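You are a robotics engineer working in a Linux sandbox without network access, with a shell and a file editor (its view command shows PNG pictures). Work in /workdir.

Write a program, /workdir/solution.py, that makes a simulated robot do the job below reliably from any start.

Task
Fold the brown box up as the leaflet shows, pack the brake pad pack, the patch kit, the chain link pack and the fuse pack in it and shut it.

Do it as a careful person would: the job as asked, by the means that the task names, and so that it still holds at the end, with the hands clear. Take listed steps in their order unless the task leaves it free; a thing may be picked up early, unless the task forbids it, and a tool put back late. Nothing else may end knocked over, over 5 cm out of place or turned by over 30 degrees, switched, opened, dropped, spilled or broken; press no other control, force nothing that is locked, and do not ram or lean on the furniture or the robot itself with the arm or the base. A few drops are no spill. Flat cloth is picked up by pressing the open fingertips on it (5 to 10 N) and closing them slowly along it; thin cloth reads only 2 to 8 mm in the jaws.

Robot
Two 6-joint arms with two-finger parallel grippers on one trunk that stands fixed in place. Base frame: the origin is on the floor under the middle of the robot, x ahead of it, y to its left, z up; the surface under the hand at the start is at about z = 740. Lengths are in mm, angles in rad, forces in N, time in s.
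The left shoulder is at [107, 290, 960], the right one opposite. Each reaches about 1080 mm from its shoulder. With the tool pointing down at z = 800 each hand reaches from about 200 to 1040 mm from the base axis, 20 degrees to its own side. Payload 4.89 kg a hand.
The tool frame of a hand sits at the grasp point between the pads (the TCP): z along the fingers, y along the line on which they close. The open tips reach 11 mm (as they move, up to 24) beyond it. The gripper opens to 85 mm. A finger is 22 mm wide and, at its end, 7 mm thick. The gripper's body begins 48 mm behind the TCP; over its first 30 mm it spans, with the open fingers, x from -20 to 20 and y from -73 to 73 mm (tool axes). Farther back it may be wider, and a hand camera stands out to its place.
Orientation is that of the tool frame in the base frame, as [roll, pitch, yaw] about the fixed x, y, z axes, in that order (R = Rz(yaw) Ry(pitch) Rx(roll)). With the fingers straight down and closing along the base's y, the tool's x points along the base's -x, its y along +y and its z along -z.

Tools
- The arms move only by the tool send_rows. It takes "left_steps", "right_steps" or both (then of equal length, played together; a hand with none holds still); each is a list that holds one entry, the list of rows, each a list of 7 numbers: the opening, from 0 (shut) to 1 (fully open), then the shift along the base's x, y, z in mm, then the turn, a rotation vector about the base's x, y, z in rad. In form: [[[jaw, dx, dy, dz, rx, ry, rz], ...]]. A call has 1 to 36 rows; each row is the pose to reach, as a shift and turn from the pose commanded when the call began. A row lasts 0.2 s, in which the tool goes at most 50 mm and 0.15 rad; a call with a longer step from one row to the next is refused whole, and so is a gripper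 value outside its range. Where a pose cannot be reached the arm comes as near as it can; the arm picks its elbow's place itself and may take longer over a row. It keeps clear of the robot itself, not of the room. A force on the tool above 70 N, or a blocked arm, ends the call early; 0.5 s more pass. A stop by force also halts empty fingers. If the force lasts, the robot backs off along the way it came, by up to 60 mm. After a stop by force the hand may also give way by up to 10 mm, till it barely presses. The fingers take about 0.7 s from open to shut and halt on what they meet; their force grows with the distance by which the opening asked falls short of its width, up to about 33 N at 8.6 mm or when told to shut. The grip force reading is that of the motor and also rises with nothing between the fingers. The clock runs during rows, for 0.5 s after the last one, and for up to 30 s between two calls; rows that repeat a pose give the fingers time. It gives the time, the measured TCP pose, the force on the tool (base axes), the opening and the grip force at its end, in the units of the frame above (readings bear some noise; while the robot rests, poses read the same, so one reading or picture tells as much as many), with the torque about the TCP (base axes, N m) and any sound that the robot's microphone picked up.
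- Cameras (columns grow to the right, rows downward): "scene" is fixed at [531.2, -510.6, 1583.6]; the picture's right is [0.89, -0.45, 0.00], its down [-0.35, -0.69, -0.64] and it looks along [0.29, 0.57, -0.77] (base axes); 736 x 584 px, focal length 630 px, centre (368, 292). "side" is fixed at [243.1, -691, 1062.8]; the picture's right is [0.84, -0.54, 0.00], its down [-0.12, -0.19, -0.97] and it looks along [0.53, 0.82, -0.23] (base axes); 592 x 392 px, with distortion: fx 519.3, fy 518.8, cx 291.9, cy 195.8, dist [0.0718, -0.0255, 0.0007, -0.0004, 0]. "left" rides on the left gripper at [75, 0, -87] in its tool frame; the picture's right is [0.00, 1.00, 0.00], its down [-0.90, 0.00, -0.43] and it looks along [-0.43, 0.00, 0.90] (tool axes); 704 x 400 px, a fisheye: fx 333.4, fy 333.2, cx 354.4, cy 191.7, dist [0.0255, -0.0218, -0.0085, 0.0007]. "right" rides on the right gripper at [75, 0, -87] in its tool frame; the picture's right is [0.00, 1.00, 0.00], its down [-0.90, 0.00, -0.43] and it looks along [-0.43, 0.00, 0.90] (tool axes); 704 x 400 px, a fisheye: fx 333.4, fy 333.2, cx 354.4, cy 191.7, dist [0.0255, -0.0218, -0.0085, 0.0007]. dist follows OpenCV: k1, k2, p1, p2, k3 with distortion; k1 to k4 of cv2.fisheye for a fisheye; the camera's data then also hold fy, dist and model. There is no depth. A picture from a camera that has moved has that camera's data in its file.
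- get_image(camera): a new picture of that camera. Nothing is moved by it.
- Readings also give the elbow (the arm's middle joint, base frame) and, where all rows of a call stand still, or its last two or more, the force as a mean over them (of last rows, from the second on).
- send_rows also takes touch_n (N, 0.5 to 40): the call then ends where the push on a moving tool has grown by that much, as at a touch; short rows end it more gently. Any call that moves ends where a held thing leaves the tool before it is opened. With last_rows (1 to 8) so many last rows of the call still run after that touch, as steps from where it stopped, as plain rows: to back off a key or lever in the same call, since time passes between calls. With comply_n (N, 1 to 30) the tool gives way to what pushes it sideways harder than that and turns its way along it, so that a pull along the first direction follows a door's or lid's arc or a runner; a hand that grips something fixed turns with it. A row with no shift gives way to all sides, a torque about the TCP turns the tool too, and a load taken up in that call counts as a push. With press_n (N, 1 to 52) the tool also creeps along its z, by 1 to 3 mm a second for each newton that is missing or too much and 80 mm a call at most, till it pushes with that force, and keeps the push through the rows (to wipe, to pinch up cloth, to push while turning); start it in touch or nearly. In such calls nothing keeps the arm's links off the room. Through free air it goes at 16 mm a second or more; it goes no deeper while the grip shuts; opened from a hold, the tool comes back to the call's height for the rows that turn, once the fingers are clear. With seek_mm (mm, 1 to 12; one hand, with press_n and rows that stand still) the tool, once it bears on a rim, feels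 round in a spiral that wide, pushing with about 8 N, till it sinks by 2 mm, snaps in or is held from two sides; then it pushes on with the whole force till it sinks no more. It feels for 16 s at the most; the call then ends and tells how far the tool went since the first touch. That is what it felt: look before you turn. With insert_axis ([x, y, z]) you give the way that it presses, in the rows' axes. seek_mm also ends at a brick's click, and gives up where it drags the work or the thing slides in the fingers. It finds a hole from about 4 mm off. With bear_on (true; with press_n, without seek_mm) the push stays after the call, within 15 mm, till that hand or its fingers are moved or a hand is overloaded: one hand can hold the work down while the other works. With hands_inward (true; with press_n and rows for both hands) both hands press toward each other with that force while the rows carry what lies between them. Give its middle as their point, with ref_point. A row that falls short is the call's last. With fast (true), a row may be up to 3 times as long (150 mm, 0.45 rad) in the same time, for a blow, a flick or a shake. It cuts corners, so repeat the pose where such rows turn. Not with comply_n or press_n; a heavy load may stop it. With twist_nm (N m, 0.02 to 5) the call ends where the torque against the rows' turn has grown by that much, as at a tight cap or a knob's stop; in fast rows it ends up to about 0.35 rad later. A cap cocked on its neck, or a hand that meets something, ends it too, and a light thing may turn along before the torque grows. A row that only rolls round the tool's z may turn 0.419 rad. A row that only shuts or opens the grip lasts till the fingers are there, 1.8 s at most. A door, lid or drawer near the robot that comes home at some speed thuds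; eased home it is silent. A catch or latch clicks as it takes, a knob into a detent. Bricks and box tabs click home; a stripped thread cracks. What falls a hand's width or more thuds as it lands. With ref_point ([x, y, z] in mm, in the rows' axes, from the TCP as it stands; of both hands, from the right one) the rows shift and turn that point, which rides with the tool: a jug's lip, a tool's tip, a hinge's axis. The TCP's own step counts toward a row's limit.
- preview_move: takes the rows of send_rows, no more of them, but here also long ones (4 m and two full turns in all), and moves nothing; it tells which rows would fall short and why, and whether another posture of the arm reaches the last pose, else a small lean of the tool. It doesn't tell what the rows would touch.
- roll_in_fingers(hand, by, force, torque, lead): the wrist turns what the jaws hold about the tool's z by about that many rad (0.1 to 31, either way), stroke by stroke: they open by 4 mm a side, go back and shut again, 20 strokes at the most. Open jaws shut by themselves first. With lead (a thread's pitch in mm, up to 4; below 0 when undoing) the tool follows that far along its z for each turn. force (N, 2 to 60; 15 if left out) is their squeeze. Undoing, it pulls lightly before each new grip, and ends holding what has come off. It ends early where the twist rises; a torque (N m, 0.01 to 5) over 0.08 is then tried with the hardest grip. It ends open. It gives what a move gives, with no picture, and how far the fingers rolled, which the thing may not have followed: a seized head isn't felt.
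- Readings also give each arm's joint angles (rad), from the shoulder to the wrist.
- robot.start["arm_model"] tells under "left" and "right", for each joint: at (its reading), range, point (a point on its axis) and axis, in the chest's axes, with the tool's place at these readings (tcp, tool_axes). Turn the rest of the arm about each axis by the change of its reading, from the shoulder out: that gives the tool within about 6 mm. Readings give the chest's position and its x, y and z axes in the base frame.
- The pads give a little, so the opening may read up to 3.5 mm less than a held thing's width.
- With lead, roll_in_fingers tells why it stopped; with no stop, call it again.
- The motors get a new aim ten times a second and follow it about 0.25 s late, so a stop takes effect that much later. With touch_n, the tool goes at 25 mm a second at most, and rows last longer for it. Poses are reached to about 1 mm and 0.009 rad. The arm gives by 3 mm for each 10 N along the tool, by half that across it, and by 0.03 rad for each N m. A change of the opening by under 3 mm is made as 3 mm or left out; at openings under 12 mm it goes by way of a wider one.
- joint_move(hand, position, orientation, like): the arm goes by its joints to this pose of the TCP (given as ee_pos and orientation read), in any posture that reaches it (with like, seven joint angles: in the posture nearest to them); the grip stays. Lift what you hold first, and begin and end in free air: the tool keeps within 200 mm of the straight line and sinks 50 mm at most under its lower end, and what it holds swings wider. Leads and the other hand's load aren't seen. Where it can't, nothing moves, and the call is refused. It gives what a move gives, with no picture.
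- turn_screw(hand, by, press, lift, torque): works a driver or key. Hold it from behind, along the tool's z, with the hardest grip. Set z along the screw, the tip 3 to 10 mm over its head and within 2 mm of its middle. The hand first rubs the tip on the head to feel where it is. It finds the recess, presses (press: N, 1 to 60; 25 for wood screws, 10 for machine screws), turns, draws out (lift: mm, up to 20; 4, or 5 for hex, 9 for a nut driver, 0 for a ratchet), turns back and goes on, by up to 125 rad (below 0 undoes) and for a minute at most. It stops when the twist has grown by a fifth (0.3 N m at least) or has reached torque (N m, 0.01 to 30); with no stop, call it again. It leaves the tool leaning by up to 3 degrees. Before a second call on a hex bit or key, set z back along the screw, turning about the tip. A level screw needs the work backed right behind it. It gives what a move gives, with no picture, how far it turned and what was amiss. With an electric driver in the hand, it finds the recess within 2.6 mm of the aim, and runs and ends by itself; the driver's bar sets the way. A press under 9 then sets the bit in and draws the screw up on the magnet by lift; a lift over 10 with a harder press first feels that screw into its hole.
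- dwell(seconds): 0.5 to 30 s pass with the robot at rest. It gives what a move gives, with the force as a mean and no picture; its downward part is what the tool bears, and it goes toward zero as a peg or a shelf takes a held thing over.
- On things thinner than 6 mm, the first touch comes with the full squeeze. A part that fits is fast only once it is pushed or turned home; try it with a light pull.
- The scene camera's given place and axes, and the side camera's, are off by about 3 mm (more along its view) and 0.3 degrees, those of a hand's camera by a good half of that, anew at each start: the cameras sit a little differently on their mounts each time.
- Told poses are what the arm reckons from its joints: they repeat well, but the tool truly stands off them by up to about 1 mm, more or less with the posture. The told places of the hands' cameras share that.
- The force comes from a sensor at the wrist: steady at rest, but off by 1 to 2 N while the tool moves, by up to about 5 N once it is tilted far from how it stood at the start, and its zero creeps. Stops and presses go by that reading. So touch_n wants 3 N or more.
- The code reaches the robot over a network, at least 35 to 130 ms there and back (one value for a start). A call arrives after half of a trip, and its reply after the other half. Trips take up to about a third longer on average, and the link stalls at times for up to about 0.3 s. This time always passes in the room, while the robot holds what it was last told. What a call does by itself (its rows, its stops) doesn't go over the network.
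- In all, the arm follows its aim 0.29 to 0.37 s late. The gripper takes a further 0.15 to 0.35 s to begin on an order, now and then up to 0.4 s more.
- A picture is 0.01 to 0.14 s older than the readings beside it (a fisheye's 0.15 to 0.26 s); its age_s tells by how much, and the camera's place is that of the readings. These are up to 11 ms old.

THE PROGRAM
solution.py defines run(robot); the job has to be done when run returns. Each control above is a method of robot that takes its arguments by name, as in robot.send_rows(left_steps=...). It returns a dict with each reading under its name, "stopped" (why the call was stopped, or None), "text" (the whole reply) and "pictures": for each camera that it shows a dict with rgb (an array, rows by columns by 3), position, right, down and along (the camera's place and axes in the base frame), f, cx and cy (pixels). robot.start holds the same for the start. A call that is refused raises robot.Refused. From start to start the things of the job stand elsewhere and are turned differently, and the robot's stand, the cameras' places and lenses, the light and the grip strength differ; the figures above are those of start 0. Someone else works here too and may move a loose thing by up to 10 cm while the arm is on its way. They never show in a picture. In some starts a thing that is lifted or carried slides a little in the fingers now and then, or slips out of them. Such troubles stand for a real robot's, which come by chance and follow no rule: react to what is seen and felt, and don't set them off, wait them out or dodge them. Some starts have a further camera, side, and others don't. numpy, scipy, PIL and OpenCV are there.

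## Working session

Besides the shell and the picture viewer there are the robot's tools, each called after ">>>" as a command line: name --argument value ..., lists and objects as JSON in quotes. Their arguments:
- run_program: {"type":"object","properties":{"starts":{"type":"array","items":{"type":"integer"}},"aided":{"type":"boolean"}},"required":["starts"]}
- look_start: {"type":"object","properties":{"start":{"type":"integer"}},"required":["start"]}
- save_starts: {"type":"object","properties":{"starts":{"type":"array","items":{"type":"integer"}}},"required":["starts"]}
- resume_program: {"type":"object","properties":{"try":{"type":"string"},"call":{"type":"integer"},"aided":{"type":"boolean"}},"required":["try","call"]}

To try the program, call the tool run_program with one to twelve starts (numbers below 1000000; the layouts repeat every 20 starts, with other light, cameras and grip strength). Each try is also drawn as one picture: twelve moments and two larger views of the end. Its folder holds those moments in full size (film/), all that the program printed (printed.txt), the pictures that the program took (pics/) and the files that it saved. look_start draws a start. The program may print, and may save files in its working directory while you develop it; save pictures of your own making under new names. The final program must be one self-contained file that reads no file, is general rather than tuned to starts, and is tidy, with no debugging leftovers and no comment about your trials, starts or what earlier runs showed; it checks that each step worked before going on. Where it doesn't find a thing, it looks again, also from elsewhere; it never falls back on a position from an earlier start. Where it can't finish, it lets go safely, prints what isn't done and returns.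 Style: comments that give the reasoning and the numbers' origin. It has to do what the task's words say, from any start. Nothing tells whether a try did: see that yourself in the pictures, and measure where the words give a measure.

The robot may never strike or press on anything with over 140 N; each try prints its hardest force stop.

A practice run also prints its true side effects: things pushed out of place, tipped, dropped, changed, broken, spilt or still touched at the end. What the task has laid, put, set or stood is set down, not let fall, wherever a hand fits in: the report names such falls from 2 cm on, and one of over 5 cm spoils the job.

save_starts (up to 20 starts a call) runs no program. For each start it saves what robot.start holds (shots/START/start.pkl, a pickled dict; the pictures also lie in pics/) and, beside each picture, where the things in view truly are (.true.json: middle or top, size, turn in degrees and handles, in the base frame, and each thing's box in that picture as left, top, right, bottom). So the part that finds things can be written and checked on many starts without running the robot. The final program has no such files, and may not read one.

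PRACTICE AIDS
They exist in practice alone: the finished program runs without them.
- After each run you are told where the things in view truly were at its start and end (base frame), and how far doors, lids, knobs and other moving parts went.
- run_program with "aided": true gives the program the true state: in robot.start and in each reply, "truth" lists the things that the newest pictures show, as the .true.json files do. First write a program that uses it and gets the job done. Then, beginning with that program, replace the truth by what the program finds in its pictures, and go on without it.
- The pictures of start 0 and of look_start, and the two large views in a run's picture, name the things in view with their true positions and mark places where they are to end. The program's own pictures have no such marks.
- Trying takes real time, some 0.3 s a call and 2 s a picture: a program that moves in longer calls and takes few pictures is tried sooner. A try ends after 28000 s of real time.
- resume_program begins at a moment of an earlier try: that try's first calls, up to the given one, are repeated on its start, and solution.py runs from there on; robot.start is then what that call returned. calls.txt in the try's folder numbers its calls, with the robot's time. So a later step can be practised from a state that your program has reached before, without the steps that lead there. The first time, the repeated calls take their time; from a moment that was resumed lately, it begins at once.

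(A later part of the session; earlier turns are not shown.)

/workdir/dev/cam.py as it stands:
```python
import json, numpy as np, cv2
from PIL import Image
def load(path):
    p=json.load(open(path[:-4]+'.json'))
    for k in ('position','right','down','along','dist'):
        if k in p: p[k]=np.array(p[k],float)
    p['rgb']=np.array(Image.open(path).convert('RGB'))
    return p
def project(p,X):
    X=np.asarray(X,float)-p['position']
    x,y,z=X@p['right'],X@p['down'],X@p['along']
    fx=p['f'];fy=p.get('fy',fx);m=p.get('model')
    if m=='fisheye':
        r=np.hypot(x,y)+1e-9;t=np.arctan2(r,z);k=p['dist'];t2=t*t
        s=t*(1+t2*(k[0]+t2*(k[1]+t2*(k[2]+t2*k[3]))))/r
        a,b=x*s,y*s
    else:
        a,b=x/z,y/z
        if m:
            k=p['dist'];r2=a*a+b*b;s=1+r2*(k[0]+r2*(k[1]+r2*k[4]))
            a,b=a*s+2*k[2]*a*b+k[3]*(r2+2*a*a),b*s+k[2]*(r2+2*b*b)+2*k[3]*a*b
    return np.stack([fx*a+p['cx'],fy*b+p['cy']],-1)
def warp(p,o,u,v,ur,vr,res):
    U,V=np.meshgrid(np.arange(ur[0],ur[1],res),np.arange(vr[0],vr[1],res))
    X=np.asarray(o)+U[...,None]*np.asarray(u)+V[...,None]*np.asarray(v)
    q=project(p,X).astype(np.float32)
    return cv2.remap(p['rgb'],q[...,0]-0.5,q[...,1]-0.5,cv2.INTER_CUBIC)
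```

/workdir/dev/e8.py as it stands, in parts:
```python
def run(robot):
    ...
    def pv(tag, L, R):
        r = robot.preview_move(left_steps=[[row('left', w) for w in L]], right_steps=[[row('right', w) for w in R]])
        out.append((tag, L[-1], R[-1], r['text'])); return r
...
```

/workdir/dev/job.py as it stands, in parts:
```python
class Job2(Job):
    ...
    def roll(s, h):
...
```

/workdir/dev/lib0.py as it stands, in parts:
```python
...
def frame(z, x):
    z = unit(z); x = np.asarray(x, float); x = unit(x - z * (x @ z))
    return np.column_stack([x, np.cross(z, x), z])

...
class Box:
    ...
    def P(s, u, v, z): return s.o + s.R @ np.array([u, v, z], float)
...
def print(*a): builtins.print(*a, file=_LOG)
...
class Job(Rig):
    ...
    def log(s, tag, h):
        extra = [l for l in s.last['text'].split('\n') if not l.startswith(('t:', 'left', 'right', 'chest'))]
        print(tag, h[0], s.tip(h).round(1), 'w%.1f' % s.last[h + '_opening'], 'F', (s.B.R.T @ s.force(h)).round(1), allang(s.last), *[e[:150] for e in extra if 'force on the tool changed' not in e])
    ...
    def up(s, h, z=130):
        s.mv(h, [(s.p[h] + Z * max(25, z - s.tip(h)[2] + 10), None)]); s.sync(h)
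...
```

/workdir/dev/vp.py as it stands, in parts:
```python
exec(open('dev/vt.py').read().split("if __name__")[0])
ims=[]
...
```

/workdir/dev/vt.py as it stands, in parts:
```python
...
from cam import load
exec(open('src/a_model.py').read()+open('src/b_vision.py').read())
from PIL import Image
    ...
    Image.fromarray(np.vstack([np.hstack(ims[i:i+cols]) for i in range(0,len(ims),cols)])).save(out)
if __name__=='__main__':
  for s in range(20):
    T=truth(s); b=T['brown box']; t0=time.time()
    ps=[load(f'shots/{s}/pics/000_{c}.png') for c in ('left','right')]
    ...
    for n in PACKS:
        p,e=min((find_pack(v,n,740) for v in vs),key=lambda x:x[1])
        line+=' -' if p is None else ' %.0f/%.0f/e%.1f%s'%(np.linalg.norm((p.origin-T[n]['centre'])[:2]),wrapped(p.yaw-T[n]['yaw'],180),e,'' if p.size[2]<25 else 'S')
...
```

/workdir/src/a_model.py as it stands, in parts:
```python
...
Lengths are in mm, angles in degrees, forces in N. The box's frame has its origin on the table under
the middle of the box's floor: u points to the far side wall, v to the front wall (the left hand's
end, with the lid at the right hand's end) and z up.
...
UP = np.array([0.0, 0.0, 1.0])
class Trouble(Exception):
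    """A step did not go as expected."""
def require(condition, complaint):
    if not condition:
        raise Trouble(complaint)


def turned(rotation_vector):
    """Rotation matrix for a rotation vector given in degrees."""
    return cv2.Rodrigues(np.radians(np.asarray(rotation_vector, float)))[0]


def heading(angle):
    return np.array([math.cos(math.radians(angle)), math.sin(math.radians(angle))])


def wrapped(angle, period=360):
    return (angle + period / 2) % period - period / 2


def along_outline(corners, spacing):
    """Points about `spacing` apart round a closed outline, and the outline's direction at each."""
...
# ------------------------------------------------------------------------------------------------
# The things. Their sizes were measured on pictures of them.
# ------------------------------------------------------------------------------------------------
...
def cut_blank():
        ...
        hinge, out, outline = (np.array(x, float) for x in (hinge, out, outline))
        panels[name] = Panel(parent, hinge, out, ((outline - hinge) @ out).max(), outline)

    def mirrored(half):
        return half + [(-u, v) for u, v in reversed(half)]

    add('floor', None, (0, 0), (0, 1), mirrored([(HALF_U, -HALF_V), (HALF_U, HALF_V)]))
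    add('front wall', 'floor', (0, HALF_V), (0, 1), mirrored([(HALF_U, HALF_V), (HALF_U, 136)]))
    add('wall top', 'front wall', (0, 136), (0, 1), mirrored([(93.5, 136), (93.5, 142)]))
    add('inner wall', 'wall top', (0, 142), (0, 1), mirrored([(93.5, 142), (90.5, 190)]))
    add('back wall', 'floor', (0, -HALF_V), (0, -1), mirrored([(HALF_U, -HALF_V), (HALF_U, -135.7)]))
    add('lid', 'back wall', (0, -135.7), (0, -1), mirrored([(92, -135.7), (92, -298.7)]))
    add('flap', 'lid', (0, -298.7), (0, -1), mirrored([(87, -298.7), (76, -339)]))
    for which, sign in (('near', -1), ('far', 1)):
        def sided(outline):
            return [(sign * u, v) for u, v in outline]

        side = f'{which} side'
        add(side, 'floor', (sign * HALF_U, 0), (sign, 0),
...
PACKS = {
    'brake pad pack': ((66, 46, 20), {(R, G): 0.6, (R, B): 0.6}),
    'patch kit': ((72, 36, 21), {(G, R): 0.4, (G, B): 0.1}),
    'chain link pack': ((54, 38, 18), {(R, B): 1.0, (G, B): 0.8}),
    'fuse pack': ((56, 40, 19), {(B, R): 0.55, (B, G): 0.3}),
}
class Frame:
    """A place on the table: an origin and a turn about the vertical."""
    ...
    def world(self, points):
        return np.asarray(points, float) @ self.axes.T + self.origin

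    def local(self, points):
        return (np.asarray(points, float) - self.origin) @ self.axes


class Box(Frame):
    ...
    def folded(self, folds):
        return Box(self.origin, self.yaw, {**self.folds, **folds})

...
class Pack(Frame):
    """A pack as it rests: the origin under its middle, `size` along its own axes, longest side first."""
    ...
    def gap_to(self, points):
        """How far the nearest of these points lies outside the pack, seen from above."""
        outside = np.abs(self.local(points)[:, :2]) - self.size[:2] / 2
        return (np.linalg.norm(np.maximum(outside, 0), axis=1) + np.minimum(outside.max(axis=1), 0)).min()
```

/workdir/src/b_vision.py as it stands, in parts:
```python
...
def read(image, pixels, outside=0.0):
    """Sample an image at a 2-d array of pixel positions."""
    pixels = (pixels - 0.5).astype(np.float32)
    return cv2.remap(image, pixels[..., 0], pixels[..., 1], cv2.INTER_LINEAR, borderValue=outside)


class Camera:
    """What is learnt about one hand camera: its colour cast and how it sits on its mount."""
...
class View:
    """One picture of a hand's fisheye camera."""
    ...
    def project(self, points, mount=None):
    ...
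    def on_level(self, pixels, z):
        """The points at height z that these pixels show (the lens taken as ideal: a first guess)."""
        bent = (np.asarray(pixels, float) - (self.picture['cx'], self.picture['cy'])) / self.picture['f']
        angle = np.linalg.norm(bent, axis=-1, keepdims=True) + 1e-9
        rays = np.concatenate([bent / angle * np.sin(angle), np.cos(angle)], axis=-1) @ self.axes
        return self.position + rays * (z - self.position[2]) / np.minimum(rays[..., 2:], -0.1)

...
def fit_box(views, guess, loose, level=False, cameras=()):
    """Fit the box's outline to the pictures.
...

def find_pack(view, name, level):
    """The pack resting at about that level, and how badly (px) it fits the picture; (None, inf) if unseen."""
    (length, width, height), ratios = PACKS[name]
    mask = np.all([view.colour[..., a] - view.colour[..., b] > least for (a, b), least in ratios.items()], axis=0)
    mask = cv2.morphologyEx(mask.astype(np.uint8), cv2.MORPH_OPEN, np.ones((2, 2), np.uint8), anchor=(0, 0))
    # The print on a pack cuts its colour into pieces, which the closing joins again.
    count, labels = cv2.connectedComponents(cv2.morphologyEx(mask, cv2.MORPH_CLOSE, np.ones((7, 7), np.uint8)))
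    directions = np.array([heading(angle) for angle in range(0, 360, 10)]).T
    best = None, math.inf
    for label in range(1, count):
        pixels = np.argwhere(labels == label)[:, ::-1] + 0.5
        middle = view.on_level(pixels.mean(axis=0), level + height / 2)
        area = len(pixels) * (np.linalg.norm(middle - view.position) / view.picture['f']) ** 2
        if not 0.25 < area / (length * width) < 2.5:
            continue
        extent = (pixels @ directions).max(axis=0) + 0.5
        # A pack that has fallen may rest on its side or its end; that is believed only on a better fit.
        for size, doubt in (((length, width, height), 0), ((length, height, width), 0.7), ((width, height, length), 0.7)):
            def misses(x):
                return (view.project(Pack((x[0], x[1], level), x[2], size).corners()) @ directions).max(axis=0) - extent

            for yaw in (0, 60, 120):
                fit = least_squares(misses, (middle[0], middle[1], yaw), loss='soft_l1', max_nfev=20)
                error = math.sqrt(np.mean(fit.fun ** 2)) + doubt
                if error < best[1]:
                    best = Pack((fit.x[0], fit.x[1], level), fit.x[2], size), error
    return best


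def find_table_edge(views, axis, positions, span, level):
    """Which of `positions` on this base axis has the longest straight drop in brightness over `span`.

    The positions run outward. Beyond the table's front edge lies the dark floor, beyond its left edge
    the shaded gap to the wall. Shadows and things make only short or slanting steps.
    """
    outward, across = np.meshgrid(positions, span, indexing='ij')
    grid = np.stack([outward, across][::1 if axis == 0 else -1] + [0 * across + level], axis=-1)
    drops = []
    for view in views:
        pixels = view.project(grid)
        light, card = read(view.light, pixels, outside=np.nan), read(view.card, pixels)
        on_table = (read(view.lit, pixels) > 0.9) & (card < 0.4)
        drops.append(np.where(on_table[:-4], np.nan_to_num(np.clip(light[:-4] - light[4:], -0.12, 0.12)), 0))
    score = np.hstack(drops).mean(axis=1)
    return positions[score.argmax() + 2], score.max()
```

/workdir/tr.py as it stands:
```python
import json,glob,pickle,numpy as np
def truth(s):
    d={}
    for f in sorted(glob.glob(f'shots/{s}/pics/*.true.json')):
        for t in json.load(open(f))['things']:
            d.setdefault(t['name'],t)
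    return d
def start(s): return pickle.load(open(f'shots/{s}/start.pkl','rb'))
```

View /workdir/v/b.png

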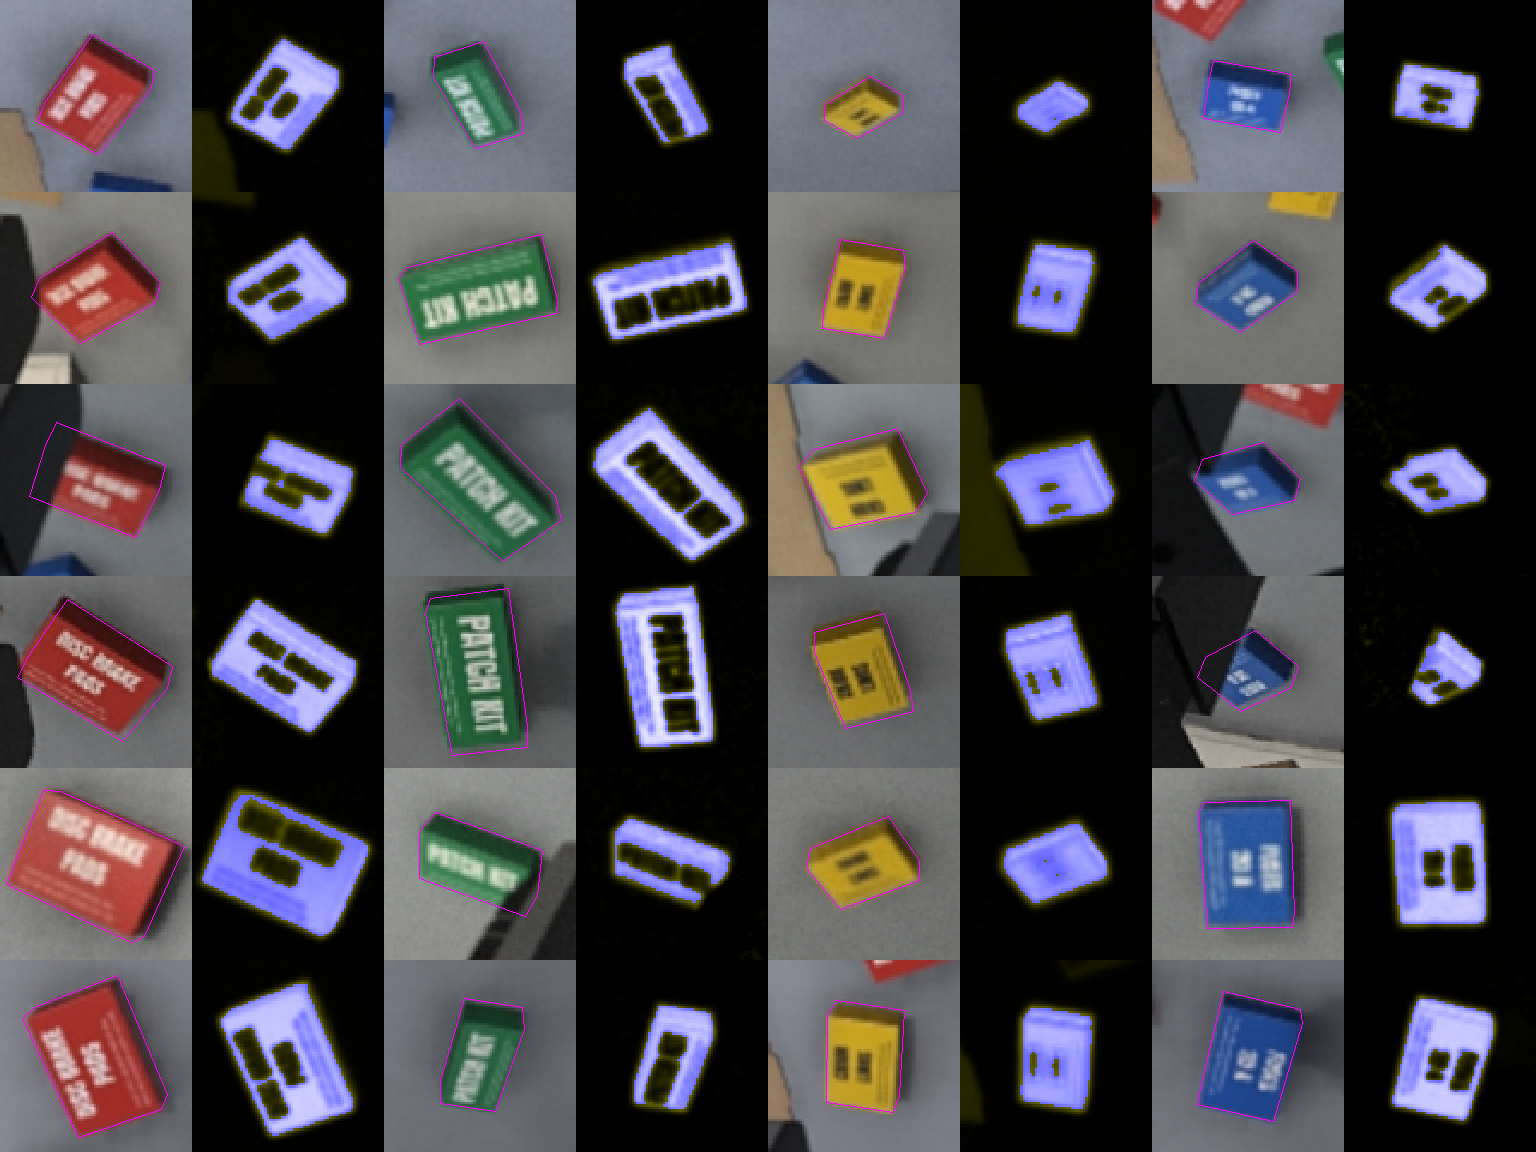

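```bash
cd /workdir && python3 - <<'EOF'
s=open('src/b_vision.py').read()
a=s.index('def find_pack'); b=s.index('def find_table_edge')
s=s[:a]+'''def find_pack(view, name, level, plausible):
    """The pack resting at that level, and how badly (px) it fits the picture; (None, inf) if it is unseen.

    plausible: tells for a place whether the pack may be there, as other things share its colour.
    """
    (length, width, height), ratios = PACKS[name]
    mask = np.all([view.colour[..., a] - view.colour[..., b] > least for (a, b), least in ratios.items()], axis=0)
    # The print cuts a pack's colour into pieces, which the closing joins again; specks go first.
    mask = cv2.morphologyEx(cv2.medianBlur(mask.astype(np.uint8), 3), cv2.MORPH_CLOSE, np.ones((7, 7), np.uint8))
    best = None, math.inf
    for contour in cv2.findContours(mask, cv2.RETR_EXTERNAL, cv2.CHAIN_APPROX_SIMPLE)[0]:
        hull = cv2.convexHull(contour)
        middle = view.on_level(hull[:, 0].mean(axis=0), level + height / 2)
        area = cv2.contourArea(hull) * (np.linalg.norm(middle - view.position) / view.picture['f']) ** 2
        if not 0.25 < area / (length * width) < 2.5 or not plausible(middle):
            continue
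        rim = hull[:, 0] + 0.5
        rim = np.concatenate([np.linspace(a, b, 1 + int(np.linalg.norm(b - a) / 3), endpoint=False)
                              for a, b in zip(rim, np.roll(rim, -1, axis=0))])

        def misses(x, size):
            """How far the rim lies outside the pack's outline; blur eats about 1.3 px of the colour."""
            corners = view.project(Pack((x[0], x[1], level), x[2], size).corners())
            corners = corners[cv2.convexHull(corners.astype(np.float32), returnPoints=False)[:, 0]]
            normals = (np.roll(corners, -1, axis=0) - corners)[:, ::-1] * (1, -1)
            normals /= np.linalg.norm(normals, axis=1, keepdims=True) + 1e-9
            return (rim @ normals.T - (corners * normals).sum(axis=1)).max(axis=1) + 1.3

        # A pack that has fallen may rest on its side or its end; that is believed only on a better fit.
        for size, doubt in (((length, width, height), 0), ((length, height, width), 0.7), ((width, height, length), 0.7)):
            for yaw in (0, 45, 90, 135):
                fit = least_squares(misses, (middle[0], middle[1], yaw), loss='soft_l1', max_nfev=25, args=(size,))
                error = np.abs(fit.fun).mean() + doubt
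                if error < best[1]:
                    best = Pack((fit.x[0], fit.x[1], level), fit.x[2], size), error
    return best


'''+s[b:]
open('src/b_vision.py','w').write(s)
t=open('dev/vt.py').read().replace("find_pack(v,n,740)","find_pack(v,n,740,lambda p:np.hypot(p[0]-60,p[1]-420)<1050)")
open('dev/vt.py','w').write(t)
EOF
python3 dev/vt.py | cut -d'|' -f2 | cut -d'e' -f1-5 | paste - -
cat > src/c_motion.py <<'EOF'


# ------------------------------------------------------------------------------------------------
# Moving
# ------------------------------------------------------------------------------------------------

LEFT, RIGHT = 'left', 'right'
OTHER = {LEFT: RIGHT, RIGHT: LEFT}
OPEN = 85.0
FINGER_HALF_WIDTH = 11.0

# The TCP's place, the tool's axes as columns, and the opening.
Pose = namedtuple('Pose', 'position axes opening')


def tip_length(opening):
    """How far the fingertips reach beyond the TCP: their 57.5 mm links swing it from 11 (open) to 24."""
    return 11 + math.sqrt(57.5 ** 2 - (37 - (85.4 - opening) / 2) ** 2) - 44


def tool_axes(camera, lean=(0, 0)):
    """A tool that points down with its camera toward the heading `camera`, then leans its body along x and y."""
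    x = np.append(heading(camera), 0)
    return turned((-lean[1], lean[0], 0)) @ np.column_stack([x, np.cross(-UP, x), -UP])


def tip_pose(frame, point, axes, opening=0.0, offset=(0, 0)):
    """The pose that puts the fingertips' middle (or the point `offset` from it, in tool axes) at `point`."""
    axes = frame.axes @ axes
    return Pose(frame.world(point) - axes @ (*offset, tip_length(opening)), axes, opening)


def raised(pose, height):
    return pose._replace(position=pose.position + UP * height)


def rotation_between(a, b):
    return Rotation.from_matrix(b @ a.T).as_rotvec()


class Arms:
    """Moves one hand at a time along absolute poses."""

    def __init__(self, robot):
        self.robot, self.reply = robot, robot.start
        self.shoulder = {hand: np.array(robot.start['arm_model'][hand]['point'][0][:2]) for hand in OTHER}
        self.aim = {hand: self.measured(hand) for hand in OTHER}

    def measured(self, hand):
        return Pose(np.array(self.reply[f'{hand}_ee_pos'], float),
                    Rotation.from_euler('xyz', self.reply[f'{hand}_orientation']).as_matrix(),
                    float(np.clip(self.reply[f'{hand}_opening'], 0, OPEN)))

    def tip(self, hand, offset=(0, 0)):
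        pose = self.measured(hand)
        return pose.position + pose.axes @ (*offset, tip_length(pose.opening))

    def force(self, hand):
        return np.array(self.reply[f'{hand}_force'], float)

    def settle(self, hand):
        """Count the next rows from where the hand truly is, which takes out the arm's standing error."""
        self.aim[hand] = self.measured(hand)._replace(opening=self.aim[hand].opening)

    def wait(self, seconds):
        self.reply = self.robot.dwell(seconds=seconds)

    def move(self, hand, poses, step=40, turn=0.13, **options):
        """Go through `poses` by rows of at most `step` mm and `turn` rad; True if a touch ended it."""
        rows, last = [], self.aim[hand]
        for pose in poses:
            shift, swing = pose.position - last.position, rotation_between(last.axes, pose.axes)
            count = max(1, math.ceil(max(np.linalg.norm(shift) / step, np.linalg.norm(swing) / turn)))
            rows += [Pose(last.position + shift * i / count, turned(np.degrees(swing) * i / count) @ last.axes,
                          pose.opening) for i in range(1, count + 1)]
            last = pose
        for start in range(0, len(rows), 36):
            aim, batch = self.aim[hand], rows[start:start + 36]
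            steps = [[float(x) for x in (min(1, row.opening / OPEN), *(row.position - aim.position),
                                         *rotation_between(aim.axes, row.axes))] for row in batch]
            self.reply = self.robot.send_rows(**{f'{hand}_steps': [steps]}, **options)
            self.aim[hand], stopped = batch[-1], self.reply['stopped']
            if stopped or 'press_n' in options:
                self.settle(hand)
            if not stopped:
                continue
            if 'left the tool' in stopped:
                # Card that slides off a finger ends a call as a lost load does: the rest is still to do.
                # Whoever carries something checks the opening afterwards.
                row = re.search(r'row (\d+)', stopped)
                rest = rows[start + min(int(row.group(1)) if row else 1, len(batch) - 1):]
                return len(rest) < len(rows) and self.move(hand, rest, step, turn, **options)
            require('touch_n' in options and 'as was asked' in stopped, f'the {hand} hand was stopped: {stopped}')
            return True
        return False

    def stay(self, hand, rows, opening=None, **options):
        """Keep the pose for some rows, for the fingers to open or shut or for a press to build up."""
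        aim = self.aim[hand]
        self.move(hand, [aim if opening is None else aim._replace(opening=opening)] * rows, **options)

    def rise(self, hand, height):
        """Go straight up, at least far enough to undo a press, which leaves the aim up to 8 mm too deep."""
        self.move(hand, [raised(self.aim[hand], max(20, height - self.tip(hand)[2]))])
        self.settle(hand)

    def travel(self, hand, goal, height):
        """Go to `goal` with the fingertips at `height` or above on the way."""
        def lifted(pose):
            return raised(pose, max(0, height - (pose.position + pose.axes[:, 2] * tip_length(pose.opening))[2]))

        def bearing(pose):
            """The camera's heading, counted from the way to the shoulder; the wrist ends 175 from there."""
            home = self.shoulder[hand] - pose.position[:2]
            return wrapped(math.degrees(math.atan2(*pose.axes[1::-1, 0]) - math.atan2(*home[::-1])))

        start, end = lifted(self.aim[hand]), lifted(goal)
        way = [start, end, goal]
        if abs(bearing(start) - bearing(end)) > 150:
            middle = (start.position + end.position) / 2
            home = math.degrees(math.atan2(*(self.shoulder[hand] - middle[:2])[::-1]))
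            way.insert(1, Pose(middle, tool_axes(home + (bearing(start) + bearing(end)) / 2), goal.opening))
        self.move(hand, way + [goal])
        require(np.linalg.norm(self.measured(hand).position - goal.position) < 6, f'the {hand} hand fell short')
        self.settle(hand)
EOF
```

```text
 2/-1/e0.4 2/1/e0.2 2/2/e0.3 2/1/e0.4 	 4/-1/e0.4 3/0/e0.3 3/-0/e0.3 2/0/e0.3 
 3/-0/e0.2 1/0/e0.6 1/1/e0.4 3/-2/e0.3 	 3/2/e0.3 6/0/e0.5 5/-3/e0.5 6/1/e0.1 
 2/-1/e0.3 4/0/e0.3 3/-1/e0.5 3/0/e0.3 	 2/-0/e0.6 0/1/e0.6 2/0/e0.4 3/-1/e0.3 
 3/2/e0.5 3/-1/e0.4 3/-2/e0.7 2/-3/e0.3 	 4/-0/e0.6 5/0/e0.2 3/-1/e0.4 2/1/e0.3 
 2/-0/e0.3 4/1/e0.3 4/0/e0.3 4/-2/e0.2 	 1/-1/e0.4 0/1/e0.3 1/1/e0.5 0/0/e0.2 
 2/1/e0.2 1/-0/e0.4 3/-1/e0.4 1/0/e0.2 	 4/-0/e0.2 5/1/e0.5 4/0/e1.4 2/-1/e0.3 
 5/-1/e0.3 7/-0/e0.5 9/-1/e0.3 4/2/e0.5 	 2/0/e0.4 6/-1/e0.2 0/1/e0.3 1/1/e0.4 
 4/-0/e0.3 2/-0/e0.4 4/-1/e0.3 4/24/e1.1 	 3/-0/e0.3 4/0/e0.3 3/-1/e0.3 4/-2/e0.4 
 1/0/e0.3 1/0/e1.1 3/5/e0.4 2/0/e0.2 	 3/-0/e0.2 2/0/e0.2 3/-2/e0.2 2/-0/e0.3 
 2/-1/e0.6 11/-1/e0.3 8/1/e0.2 1/-1/e0.7 	 1/0/e0.6 2/-0/e0.2 2/-0/e0.2 3/0/e0.3 
```

```bash
cd /workdir && cat > src/d_plan.py <<'EOF'


# ------------------------------------------------------------------------------------------------
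# Planning
# ------------------------------------------------------------------------------------------------

TABLE = Frame((0, 0, 740), 0)   # the table's height until a fingertip has felt it
WRIST = 242.0                   # from the TCP back to the wrist's middle (arm model)
REACH = 885.0                   # of the wrist from the shoulder's axis; the stretched arm has 919


def wall_gap(wrist, shoulder, wall):
    """Room between the left forearm and the wall on its left, for these wrist places (x, y).

    By the arm model the forearm's end lies 127 mm left of the wrist and 100 mm back along the arm,
    and its housing adds 65 mm.
    """
    offset = wrist - shoulder
    slant = np.arctan2(offset[..., 1], offset[..., 0]) + np.arcsin(127 / np.linalg.norm(offset, axis=-1))
    return wall - (wrist[..., 1] + 127 * np.cos(slant) - 100 * np.sin(slant) + 65)


def choose_place(box, packs, shoulder, front_edge, wall):
    """The nearby place for the flat blank where all the work is in reach and has room."""
    shift_x, shift_y, yaw = (a.ravel() for a in np.meshgrid(
        np.arange(-240, 41, 10), np.arange(-80, 121, 10), box.yaw + np.arange(-40, 41, 4)))
    origin = box.origin[:2] + np.column_stack([shift_x, shift_y])
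    cos, sin = np.cos(np.radians(yaw)), np.sin(np.radians(yaw))
    axes = np.moveaxis(np.array([[cos, -sin], [sin, cos]]), -1, 0)

    def placed(points):
        return origin[:, None] + np.array(points) @ axes.transpose(0, 2, 1)

    def excess(values):
        return np.maximum(values, 0).max(axis=1)

    # Where the wrists stand farthest out, in the box's frame.
    wrists = {LEFT: placed([(165, 15), (135, 125), (45, -130), (0, 300)]), RIGHT: placed([(135, -125), (152, -230), (62, 20)])}
    cost = sum(10 * excess(np.linalg.norm(wrists[hand] - shoulder[hand], axis=-1) - REACH) for hand in wrists)
    cost += 10 * excess(25 - wall_gap(wrists[LEFT], shoulder[LEFT], wall))
    # The floor and the lid are pressed on, so they must lie on the table; the panels round them may overhang.
    cost += 10 * excess(front_edge + 25 - placed([(-HALF_U, 136), (-HALF_U, -310)])[..., 0])
    # Only the strip that the blank covers now is known to be free. The leaflet may stand right behind
    # it and the fingers work up to 30 mm beyond the far edge, so that edge should come 45 mm nearer.
    far = (placed([(145, 135), (145, -125), (133, -275)]) - box.origin[:2]) @ box.axes[:2, 0] - (145, 145, 133)
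    cost += 10 * excess(far) + excess(far + 45)
    cost += 2 * excess((box.origin[:2] - placed([(0, -339)])) @ box.axes[:2, 1] - 339)
    # The packs stay clear of the blank and of the finger that lifts its front end.
    for pack in packs:
        rim = (along_outline(pack.corners()[:4, :2], 15)[0] - origin[:, None]) @ axes
        for half_width, end in ((146, 142), (94, 193), (15, 222)):
            cost += 5 * excess(12 - np.maximum(np.abs(rim[..., 0]) - half_width, rim[..., 1] - end))
    # The arms have most room between them when the box's near side faces the robot.
    cost += 1.5 * np.abs(yaw - 5) + 0.1 * np.hypot(shift_x, shift_y)
    best = cost.argmin()
    return Frame((*origin[best], box.origin[2]), yaw[best])


# The hand's axes in the pack's frame, the width between the pads, and how awkward that grip is.
Grip = namedtuple('Grip', 'axes width direct cost')
GRIP_PLAY = 6       # between each open pad and the pack
GRIP_HEIGHT = 7     # of the fingertips over the pack's underside


def finger_gap(pack, camera, opening, obstacles):
    """Room between the fingers (13.5 mm thick) round this pack and the nearest obstacle."""
    footprint = [(x, side * (opening / 2 + y), 0) for x in (-12, 0, 12) for y in (0, 13.5) for side in (-1, 1)]
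    points = pack.world(np.array(footprint) @ turned(UP * camera).T)
    return min([other.gap_to(points) for other in obstacles], default=math.inf)


def choose_grip(pack, obstacles, shoulder, wall):
    """The best grip for the left hand. It is direct if the pack can go into the box as it is held.

    Near the wall or far out the hand leans, always about the line on which it closes so that the pads
    stay flat on the pack, and away from its camera so that this stays clear of the table.
    """
    home = math.degrees(math.atan2(*(shoulder - pack.origin[:2])[::-1]))
    grips = []
    for camera in (0, 90, 180, 270):
        across_length = camera % 180 != 0
        width = pack.size[0 if across_length else 1]
        bearing = abs(wrapped(pack.yaw + camera - home))
        crowding = max(0, 2 - finger_gap(pack, camera, width + 2 * GRIP_PLAY, obstacles))
        for lean in range(0, 41, 5):
            axes = tool_axes(camera, -lean * heading(camera))
            wrist = pack.world(-axes[:, 2] * (WRIST + tip_length(width)))[:2]
            misfit = max(0, np.linalg.norm(wrist - shoulder) - REACH - 15, 20 - wall_gap(wrist, shoulder, wall))
            direct = not across_length and lean == 0
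            if bearing < 168:
                grips.append(Grip(axes, width, direct,
                                  20 * (misfit + crowding) + 30 * (not direct) + lean + bearing / 10 + width / 10))
    return min(grips, key=lambda grip: grip.cost)


# Two rows 67 mm apart leave room for a finger between the packs and at each wall.
SLOTS = dict(zip(PACKS, ((-38, -30), (38, 37), (-38, 37), (38, -30))))
USABLE = np.array([(-85, -76), (85, 68)])   # of the floor, clear of the lid's wings and flap


def box_walls(box):
    """The four walls, as obstacles for the fingers."""
    return [Pack(box.world((u, v, 0)), box.yaw, (*size, WALL_HEIGHT)) for u, v, size in (
        (-HALF_U, 0, (3, 176)), (HALF_U, 0, (3, 176)), (0, 83.5, (196, 9)), (0, -84.5, (196, 7)))]


def choose_spot(name, size, box, others, inside):
    """A free spot for a pack: as near as may be to its slot, or else on the table before the front wall."""
    if inside:
        wish, floor, turns = SLOTS[name], CARD, (0, 90)
        us, vs = np.arange(-62, 63, 4), np.arange(-54, 50, 4)
    else:
        wish, floor, turns = (0, 165), 0, (90, 0)
        us, vs = np.arange(-70, 71, 10), np.arange(155, 226, 10)
    spots = sorted([(*wish, turns[0])] + [(u, v, turn) for u in us for v in vs for turn in turns],
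                   key=lambda spot: math.dist(spot[:2], wish) + 20 * (spot[2] != turns[0]))
    for u, v, turn in spots:
        spot = Pack(box.world((u, v, floor)), box.yaw + turn, size)
        rim = along_outline(spot.corners()[:4], 10)[0]
        if (all(other.gap_to(rim) > (5 if inside else 25) for other in others)
                and finger_gap(spot, 0, size[1] + 5, others + box_walls(box)) > 2
                and (not inside or lies_within(spot, box, 4))):
            return spot
    raise Trouble(f'there is no free spot for the {name}')


def lies_within(pack, box, margin=0):
    corners = box.local(pack.corners())[:, :2]
    return bool((corners > USABLE[0] + margin).all() and (corners < USABLE[1] - margin).all())
EOF
cat > src/e_job.py <<'EOF'


# ------------------------------------------------------------------------------------------------
# The job
# ------------------------------------------------------------------------------------------------

TRIES = 4
CLEAR = 110         # the fingertips' height on the way
OVER_LID = 270      # the same for the right hand while the lid stands up
CREEP = 6           # s; a crease that is held this long stays at 0.6 of the angle it was bent to

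# A pinning hand: where it presses, how its camera is headed, how it leans, and how hard it presses.
# It leans away from the working hand, and the working hand's push passes between its fingertips.
Pin = namedtuple('Pin', 'hand u v camera lean force height opening', defaults=(45, CARD, OPEN))


class Job:
    def __init__(self, robot):
        self.robot, self.arms = robot, Arms(robot)
        self.cameras, self.packs = {}, {}
        self.box = self.place = self.wall = self.pinned = None

    def at(self, u, v, z, axes, opening=0.0, offset=(0, 0)):
        return tip_pose(self.box, (u, v, z), axes, opening, offset)

    def travel(self, hand, goal):
        lid_is_up = hand == RIGHT and self.box is not None and self.box.folds['back wall'] > 5
        self.arms.travel(hand, goal, TABLE.origin[2] + (OVER_LID if lid_is_up else CLEAR))

    def go_home(self, hand):
        """Stand out of the other hand's way, with the camera on the box."""
        if hand == LEFT:
            self.travel(hand, self.at(-40, 190, 170, tool_axes(180), OPEN))
        elif self.box.folds['back wall'] > 5:
            self.travel(hand, self.at(-40, -290, OVER_LID, tool_axes(180), OPEN))
        else:
            self.travel(hand, self.at(-40, -270, 170, tool_axes(180), OPEN))

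    # ---- looking -------------------------------------------------------------------------------

    def picture(self, hand):
        picture = self.robot.get_image(camera=hand)['pictures'][hand]
        if hand not in self.cameras:
            self.cameras[hand] = Camera(picture)
        return View(picture, self.cameras[hand])

    def survey(self):
        """Find the blank, the packs, the table's front edge and the wall, and choose where to work."""
        views = []
        # From high over the table's front, then from farther out. The left hand stays well right of
        # where it starts, because the wall is not known yet.
        for stations in (((400, 280, 180), (420, -120, 180)), ((600, 250, 150), (620, -150, 210)),
                         ((720, 220, 200), (750, -150, 160))):
            for hand, (x, y, camera) in zip((RIGHT, LEFT), stations[::-1]):
                self.arms.travel(hand, tip_pose(TABLE, (x, y, 300), tool_axes(camera), OPEN), TABLE.origin[2] + 300)
                views.append(self.picture(hand))
            fit = fit_box(views, spot_box(views, Box(TABLE.world((650, 50, 0)), 0), 400, 180), {}, level=True)
            self.box = fit.box
            for name in PACKS:
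                self.see_pack(name, views)
            if fit.share > 0.4 and len(self.packs) == len(PACKS):
                break
        require(fit.share > 0.4, 'the flat blank is nowhere to be seen')
        level = self.box.origin[2]
        front_edge, contrast = find_table_edge(views, 0, np.arange(self.box.origin[0] - 60, 200, -2.5),
                                               np.arange(-400, 560, 10.0), level)
        if contrast < 0.025:    # not seen: all that is known is that the box's floor lies on the table
            front_edge = self.box.origin[0] - HALF_U - 25
        leftmost = max([self.box.origin[1] + 200] + [pack.corners()[:, 1].max() for pack in self.packs.values()])
        left_edge, contrast = find_table_edge(views, 1, np.arange(leftmost, 900, 2.5),
                                              np.arange(front_edge, front_edge + 500, 10.0), level)
        # The wall stands 22 mm beyond the table's left edge.
        self.wall = left_edge + 20 if contrast > 0.025 else max(leftmost + 60, 560)
        self.place = choose_place(self.box, self.packs.values(), self.arms.shoulder, front_edge, self.wall)

    def calibrate(self):
        """Find how the hand cameras sit: views of the flat blank from turned hands must agree."""
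        views = []
        for hand, sign in ((LEFT, 1), (RIGHT, -1)):
            for u, v, camera in ((-30, 130 * sign - 60, 180 - 90 * sign), (20, 60 * sign - 75, 180 + 50 * sign)):
                self.travel(hand, self.at(u, v, 190, tool_axes(camera), OPEN))
                views.append(self.picture(hand))
            self.go_home(hand)
            views.append(self.picture(hand))
        for camera in self.cameras.values():
            camera.mount = np.zeros(6)
        fit = fit_box(views, spot_box(views, self.box, 130, 45), {}, cameras=list(self.cameras.values()))
        require(fit.share > 0.7, 'the views of the blank do not agree')
        self.box = fit.box
        for camera, mount in fit.mounts.items():
            camera.mount = mount

    def see_box(self, views):
        """Take the box's place from these pictures, if they show it well enough."""
        loose = {name: 4 for name, angle in self.box.folds.items() if angle}
        fit = max((fit_box(views, guess, loose) for guess in (self.box, spot_box(views, self.box, 130, 45))),
                  key=lambda fit: fit.matched)
        if fit.share < 0.4 or fit.spread > 1.5:
            return False
        self.box = Box(fit.box.origin, fit.box.yaw, self.box.folds)
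        return True

    def look(self, hand):
        view = self.picture(hand)
        require(self.see_box([view]), 'the box is not where it was')
        return view

    def regain_box(self):
        """Find the box again, from higher and higher up with both hands."""
        for height in (OVER_LID, OVER_LID + 100):
            for hand, v in ((RIGHT, -250), (LEFT, 150)):
                self.travel(hand, self.at(-40, v, height, tool_axes(180), OPEN))
            if self.see_box([self.picture(hand) for hand in OTHER]):
                return
        raise Trouble('the box is nowhere to be seen')

    def see_pack(self, name, views, tolerance=1.5):
        """Take a pack's place from the picture that shows it best, if one shows it well enough."""
        def in_reach(place):
            return np.linalg.norm(place[:2] - self.arms.shoulder[LEFT]) < REACH + 170

        table = self.box.origin[2]
        pack, error, view = min(((*find_pack(view, name, table, in_reach), view) for view in views),
                                key=lambda found: found[1])
        if pack is not None and (np.abs(self.box.local(pack.origin)[:2]) < (HALF_U, HALF_V)).all():
            pack, error = find_pack(view, name, table + CARD, in_reach)
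        if error < tolerance:
            self.packs[name] = pack
        return error < tolerance

    def measure_fold(self, view, name):
        return self.box.folds[name]

    def check_fold(self, hand, name, least):
        """Look at a crease that has just been bent."""
        self.go_home(hand)
        angle = self.measure_fold(self.look(hand), name)
        self.box = self.box.folded({name: angle})
        require(angle >= least, f'the {name} stands at {angle:.0f} degrees')

    # ---- holding and placing the box -------------------------------------------------------------

    def pin(self, pin, witness=None):
        """Press the box on the table, and then measure where it lies: now it cannot move any more."""
        if self.pinned == pin:
            return
        self.unpin()
        witness = witness or OTHER[pin.hand]
        self.go_home(OTHER[pin.hand])
        axes = tool_axes(pin.camera, pin.lean)
        low_edge = (-FINGER_HALF_WIDTH * np.sign(round(axes[2, 0], 3)), 0)
        self.travel(pin.hand, self.at(pin.u, pin.v, WALL_HEIGHT + 14, axes, pin.opening, low_edge))
        self.pinned = pin
        touched = self.arms.move(pin.hand, [self.at(pin.u, pin.v, pin.height - 7, axes, pin.opening, low_edge)],
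                                 step=5, touch_n=4)
        height = self.box.local(self.arms.tip(pin.hand, low_edge))[2]
        require(touched and abs(height - pin.height) < 7, f'the {pin.hand} hand did not land on the box')
        self.arms.stay(pin.hand, 4, press_n=pin.force, bear_on=True, insert_axis=[0, 0, -1])
        expected = self.box
        self.look(witness)
        require(math.dist(self.box.local(expected.world((pin.u, pin.v, 0)))[:2], (pin.u, pin.v)) < 8
                and abs(wrapped(self.box.yaw - expected.yaw)) < 5, 'the box has been moved')
        return height

    def unpin(self):
        if self.pinned:
            hand, self.pinned = self.pinned.hand, None
            self.arms.rise(hand, self.box.origin[2] + WALL_HEIGHT + 14)
            self.go_home(hand)

    def slide_to_place(self):
        """Draw the box over the table under the left fingertips, which grip card better than the table does."""
        height = self.pin(Pin(LEFT, 0, 0, 180, (0, 0), force=15))
        self.box = Box(self.box.origin + UP * (height - CARD), self.box.yaw, self.box.folds)
        goal = Box((*self.place.origin[:2], self.box.origin[2]), self.place.yaw, self.box.folds)
        hand = self.arms.aim[LEFT]
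        self.arms.move(LEFT, [Pose(goal.world(self.box.local(hand.position)), goal.axes @ self.box.axes.T @ hand.axes, OPEN)],
                       step=8, turn=0.04, press_n=15)
        self.box = goal
        self.unpin()
        self.go_home(RIGHT)
        self.look(LEFT)
        require(self.is_in_place(), 'the box did not follow')

    def is_in_place(self):
        return (math.dist(self.box.origin[:2], self.place.origin[:2]) < 25
                and abs(wrapped(self.box.yaw - self.place.yaw)) < 8)

    # ---- folding -------------------------------------------------------------------------------

    def lift_panel(self, hand, name, camera, at_crease):
        """Raise a flat panel by its edge, as no finger gets under it.

        The shut fingers are pressed on the cut edge and friction takes it along their arc. Returns the
        poses for the fingers' inner face, by its distance out from the crease and its height.
        """
        panel, axes = PANELS[name], tool_axes(camera)
        crease, length = np.array(at_crease, float), panel.length

        def finger(out, z):
            return self.at(*(crease + panel.out * (out + FINGER_HALF_WIDTH)), z, axes)

        if self.box.folds[name] > 30:   # a finger already fits behind it
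            self.travel(hand, finger(length + 5, 8))
            return finger
        # The edge is 3 mm high, so the height is felt nearby, on the card: beside it there may be no table.
        self.travel(hand, finger(-FINGER_HALF_WIDTH, 14))
        require(self.arms.move(hand, [finger(-FINGER_HALF_WIDTH, -3)], step=2, touch_n=3), f'the {name} was not felt')
        low = self.box.local(self.arms.tip(hand))[2] - CARD + 0.4
        self.arms.move(hand, [finger(0, 28), finger(length + 8, 28)], step=20)
        self.arms.settle(hand)
        self.arms.move(hand, [finger(length + 8, low)], step=4, touch_n=6)
        require(self.box.local(self.arms.tip(hand))[2] < low + 1.5, f'something lies beside the {name}')
        touched = self.arms.move(hand, [finger(length - 12, low)], step=3, touch_n=12)
        slip = (self.box.local(self.arms.tip(hand))[:2] - crease) @ panel.out - FINGER_HALF_WIDTH - length
        require(touched and abs(slip) < 6, f'the edge of the {name} was not felt')
        crease += panel.out * slip
        # An arc 8 mm too tight presses with about 25 N through the arm's give.
        arc = [finger((length - 8) * heading(a)[0] - 1.5 * heading(a / 2)[1], low + (length - 8 + a / 25) * heading(a)[1])
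               for a in (0, *range(0, 71, 5))]
        self.arms.move(hand, arc, step=8)
        self.arms.wait(2)
        # Let go, the panel stays at about 40 degrees, and the fingers go down behind it.
        self.arms.move(hand, [finger(0.3 * length, length + 12), finger(length + 5, length + 8), finger(length + 5, 8)], step=15)
        return finger

    def fold_panel(self, name, hand, camera, at_crease, pin, deepest, rest):
        """Bend a panel to `deepest` so that it springs back to about `rest`."""
        self.pin(pin)
        finger, length = self.lift_panel(hand, name, camera, at_crease), PANELS[name].length

        def on_panel(angle):
            """The fingers' lower corner on the panel's outer face, near its edge."""
            along = heading(angle)
            return finger(0.82 * length * along[0] + 1.5 * along[1], 1.5 + 0.82 * length * along[1] - 1.5 * along[0])

        self.arms.move(hand, [finger(0.83 * length, 8), finger(0.66 * length, 0.3 * length), finger(0.42 * length, 0.55 * length),
                              *map(on_panel, (*range(90, deepest, 10), deepest))], step=6)
        self.arms.wait(CREEP)
        self.arms.move(hand, [*map(on_panel, range(deepest - 20, rest - 25, -15)), finger(0.75 * length, 0.8 * length)], step=12)
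        self.box = self.box.folded({name: rest})
        self.check_fold(hand, name, rest - 12)

    def fold_ear(self, name, hand, pin):
        """Sweep an ear inward with one finger, and pinch it on toward its side wall."""
        self.pin(pin)
        su, sv = np.sign(PANELS[name].hinge)
        axes = tool_axes(90 * sv)

        def finger(inward, beyond, opening):
            """The inner pad `inward` of the side wall, the fingers' middle `beyond` the ear's crease."""
            return self.at(su * (HALF_U - inward + opening / 2), sv * (83.3 + beyond), 18, axes, opening)

        # Folding the side has bent its ears up to 20 degrees outward, so the fingers start beyond that.
        self.travel(hand, finger(-38, 42, 0))
        # The pinch bends the ear to about 150 degrees, while the outer finger backs the side wall.
        self.arms.move(hand, [finger(-14, 42, 0), finger(10, 42, 50), finger(25, 32, 50), finger(34, 12, 50), finger(34, -15, 50),
                              finger(32, -33, 44), *[finger(25, -33, 26.5)] * 3], step=6)
        self.arms.wait(CREEP)
        self.arms.move(hand, [finger(gap, -33, gap + 1.5) for gap in (*range(25, 66, 5), 65, 65)] + [finger(66, -33, 72)], step=20)
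        self.box = self.box.folded({name: 90})
        self.check_fold(hand, name, 75)

    def raise_front(self, pin):
        """Double the inner wall back, and haul the front wall up by the ridge that this leaves."""
        self.pin(pin)
        finger = self.lift_panel(LEFT, 'inner wall', 90, (0, 142))
        self.arms.move(LEFT, [finger(40, 8), finger(32, 15), finger(20, 24), finger(0, 26), finger(-26, 26)], step=6)
        self.arms.wait(4)
        self.arms.move(LEFT, [finger(10, 26)], step=12)
        self.box = self.box.folded({'inner wall': 75})
        self.check_fold(LEFT, 'inner wall', 55)

        def ridge(angle, opening=0.0):
            """The fingers on the inner wall, 23.5 mm over its crease, which swings 55.6 mm from the floor's."""
            lean = angle / 9
            return self.at(0, HALF_V + 55.6 * heading(angle)[0] - 23.5 * heading(lean)[1], 25 + 55.6 * heading(angle)[1],
                           tool_axes(180, (0, -lean)), opening)

        self.travel(LEFT, self.at(0, 146, 25, tool_axes(180), 50))
        self.arms.move(LEFT, [self.at(0, 144, 25, tool_axes(180))] * 6)
        require(self.arms.measured(LEFT).opening > 0.8, 'the fingers missed the inner wall')
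        self.arms.move(LEFT, [*map(ridge, range(5, 91, 5)), ridge(94)])
        self.arms.wait(5)
        self.arms.move(LEFT, [*map(ridge, (85, 75, 65)), *[ridge(65)._replace(opening=60)] * 4])
        self.arms.rise(LEFT, self.box.origin[2] + CLEAR + 30)
        self.box = self.box.folded({'front wall': 51, 'inner wall': 36})

    def latch_front(self, pin):
        """Roll the inner wall down over the ears with the left hand; the right presses its tabs home."""
        self.pin(pin)

        def outer_pad(v, z, tilt, opening):
            # The hand leans to the near side to leave the wall's far part free for the other hand.
            return self.at(-30, v, z, turned((-tilt, 0, 0)) @ tool_axes(180, (-20, 0)), opening, (0, opening / 2))

        # The outer finger pushes the front wall upright while the tilted inner one turns the inner wall down.
        self.travel(LEFT, outer_pad(165, 46, 35, 39))
        self.arms.move(LEFT, [outer_pad(v, z, 35, 39) for v, z in ((150, 42), (130, 41), (115, 40), (100, 39), (87, 38))], step=6)
        for v, z, tilt, opening in ((87.5, 32, 27, 39), (87.5, 27, 18, 37), (87.5, 24, 10, 32), (87.5, 22, 4, 22),
                                    (87.5, 20, 0, 14), (86.5, 20, 0, 8)):
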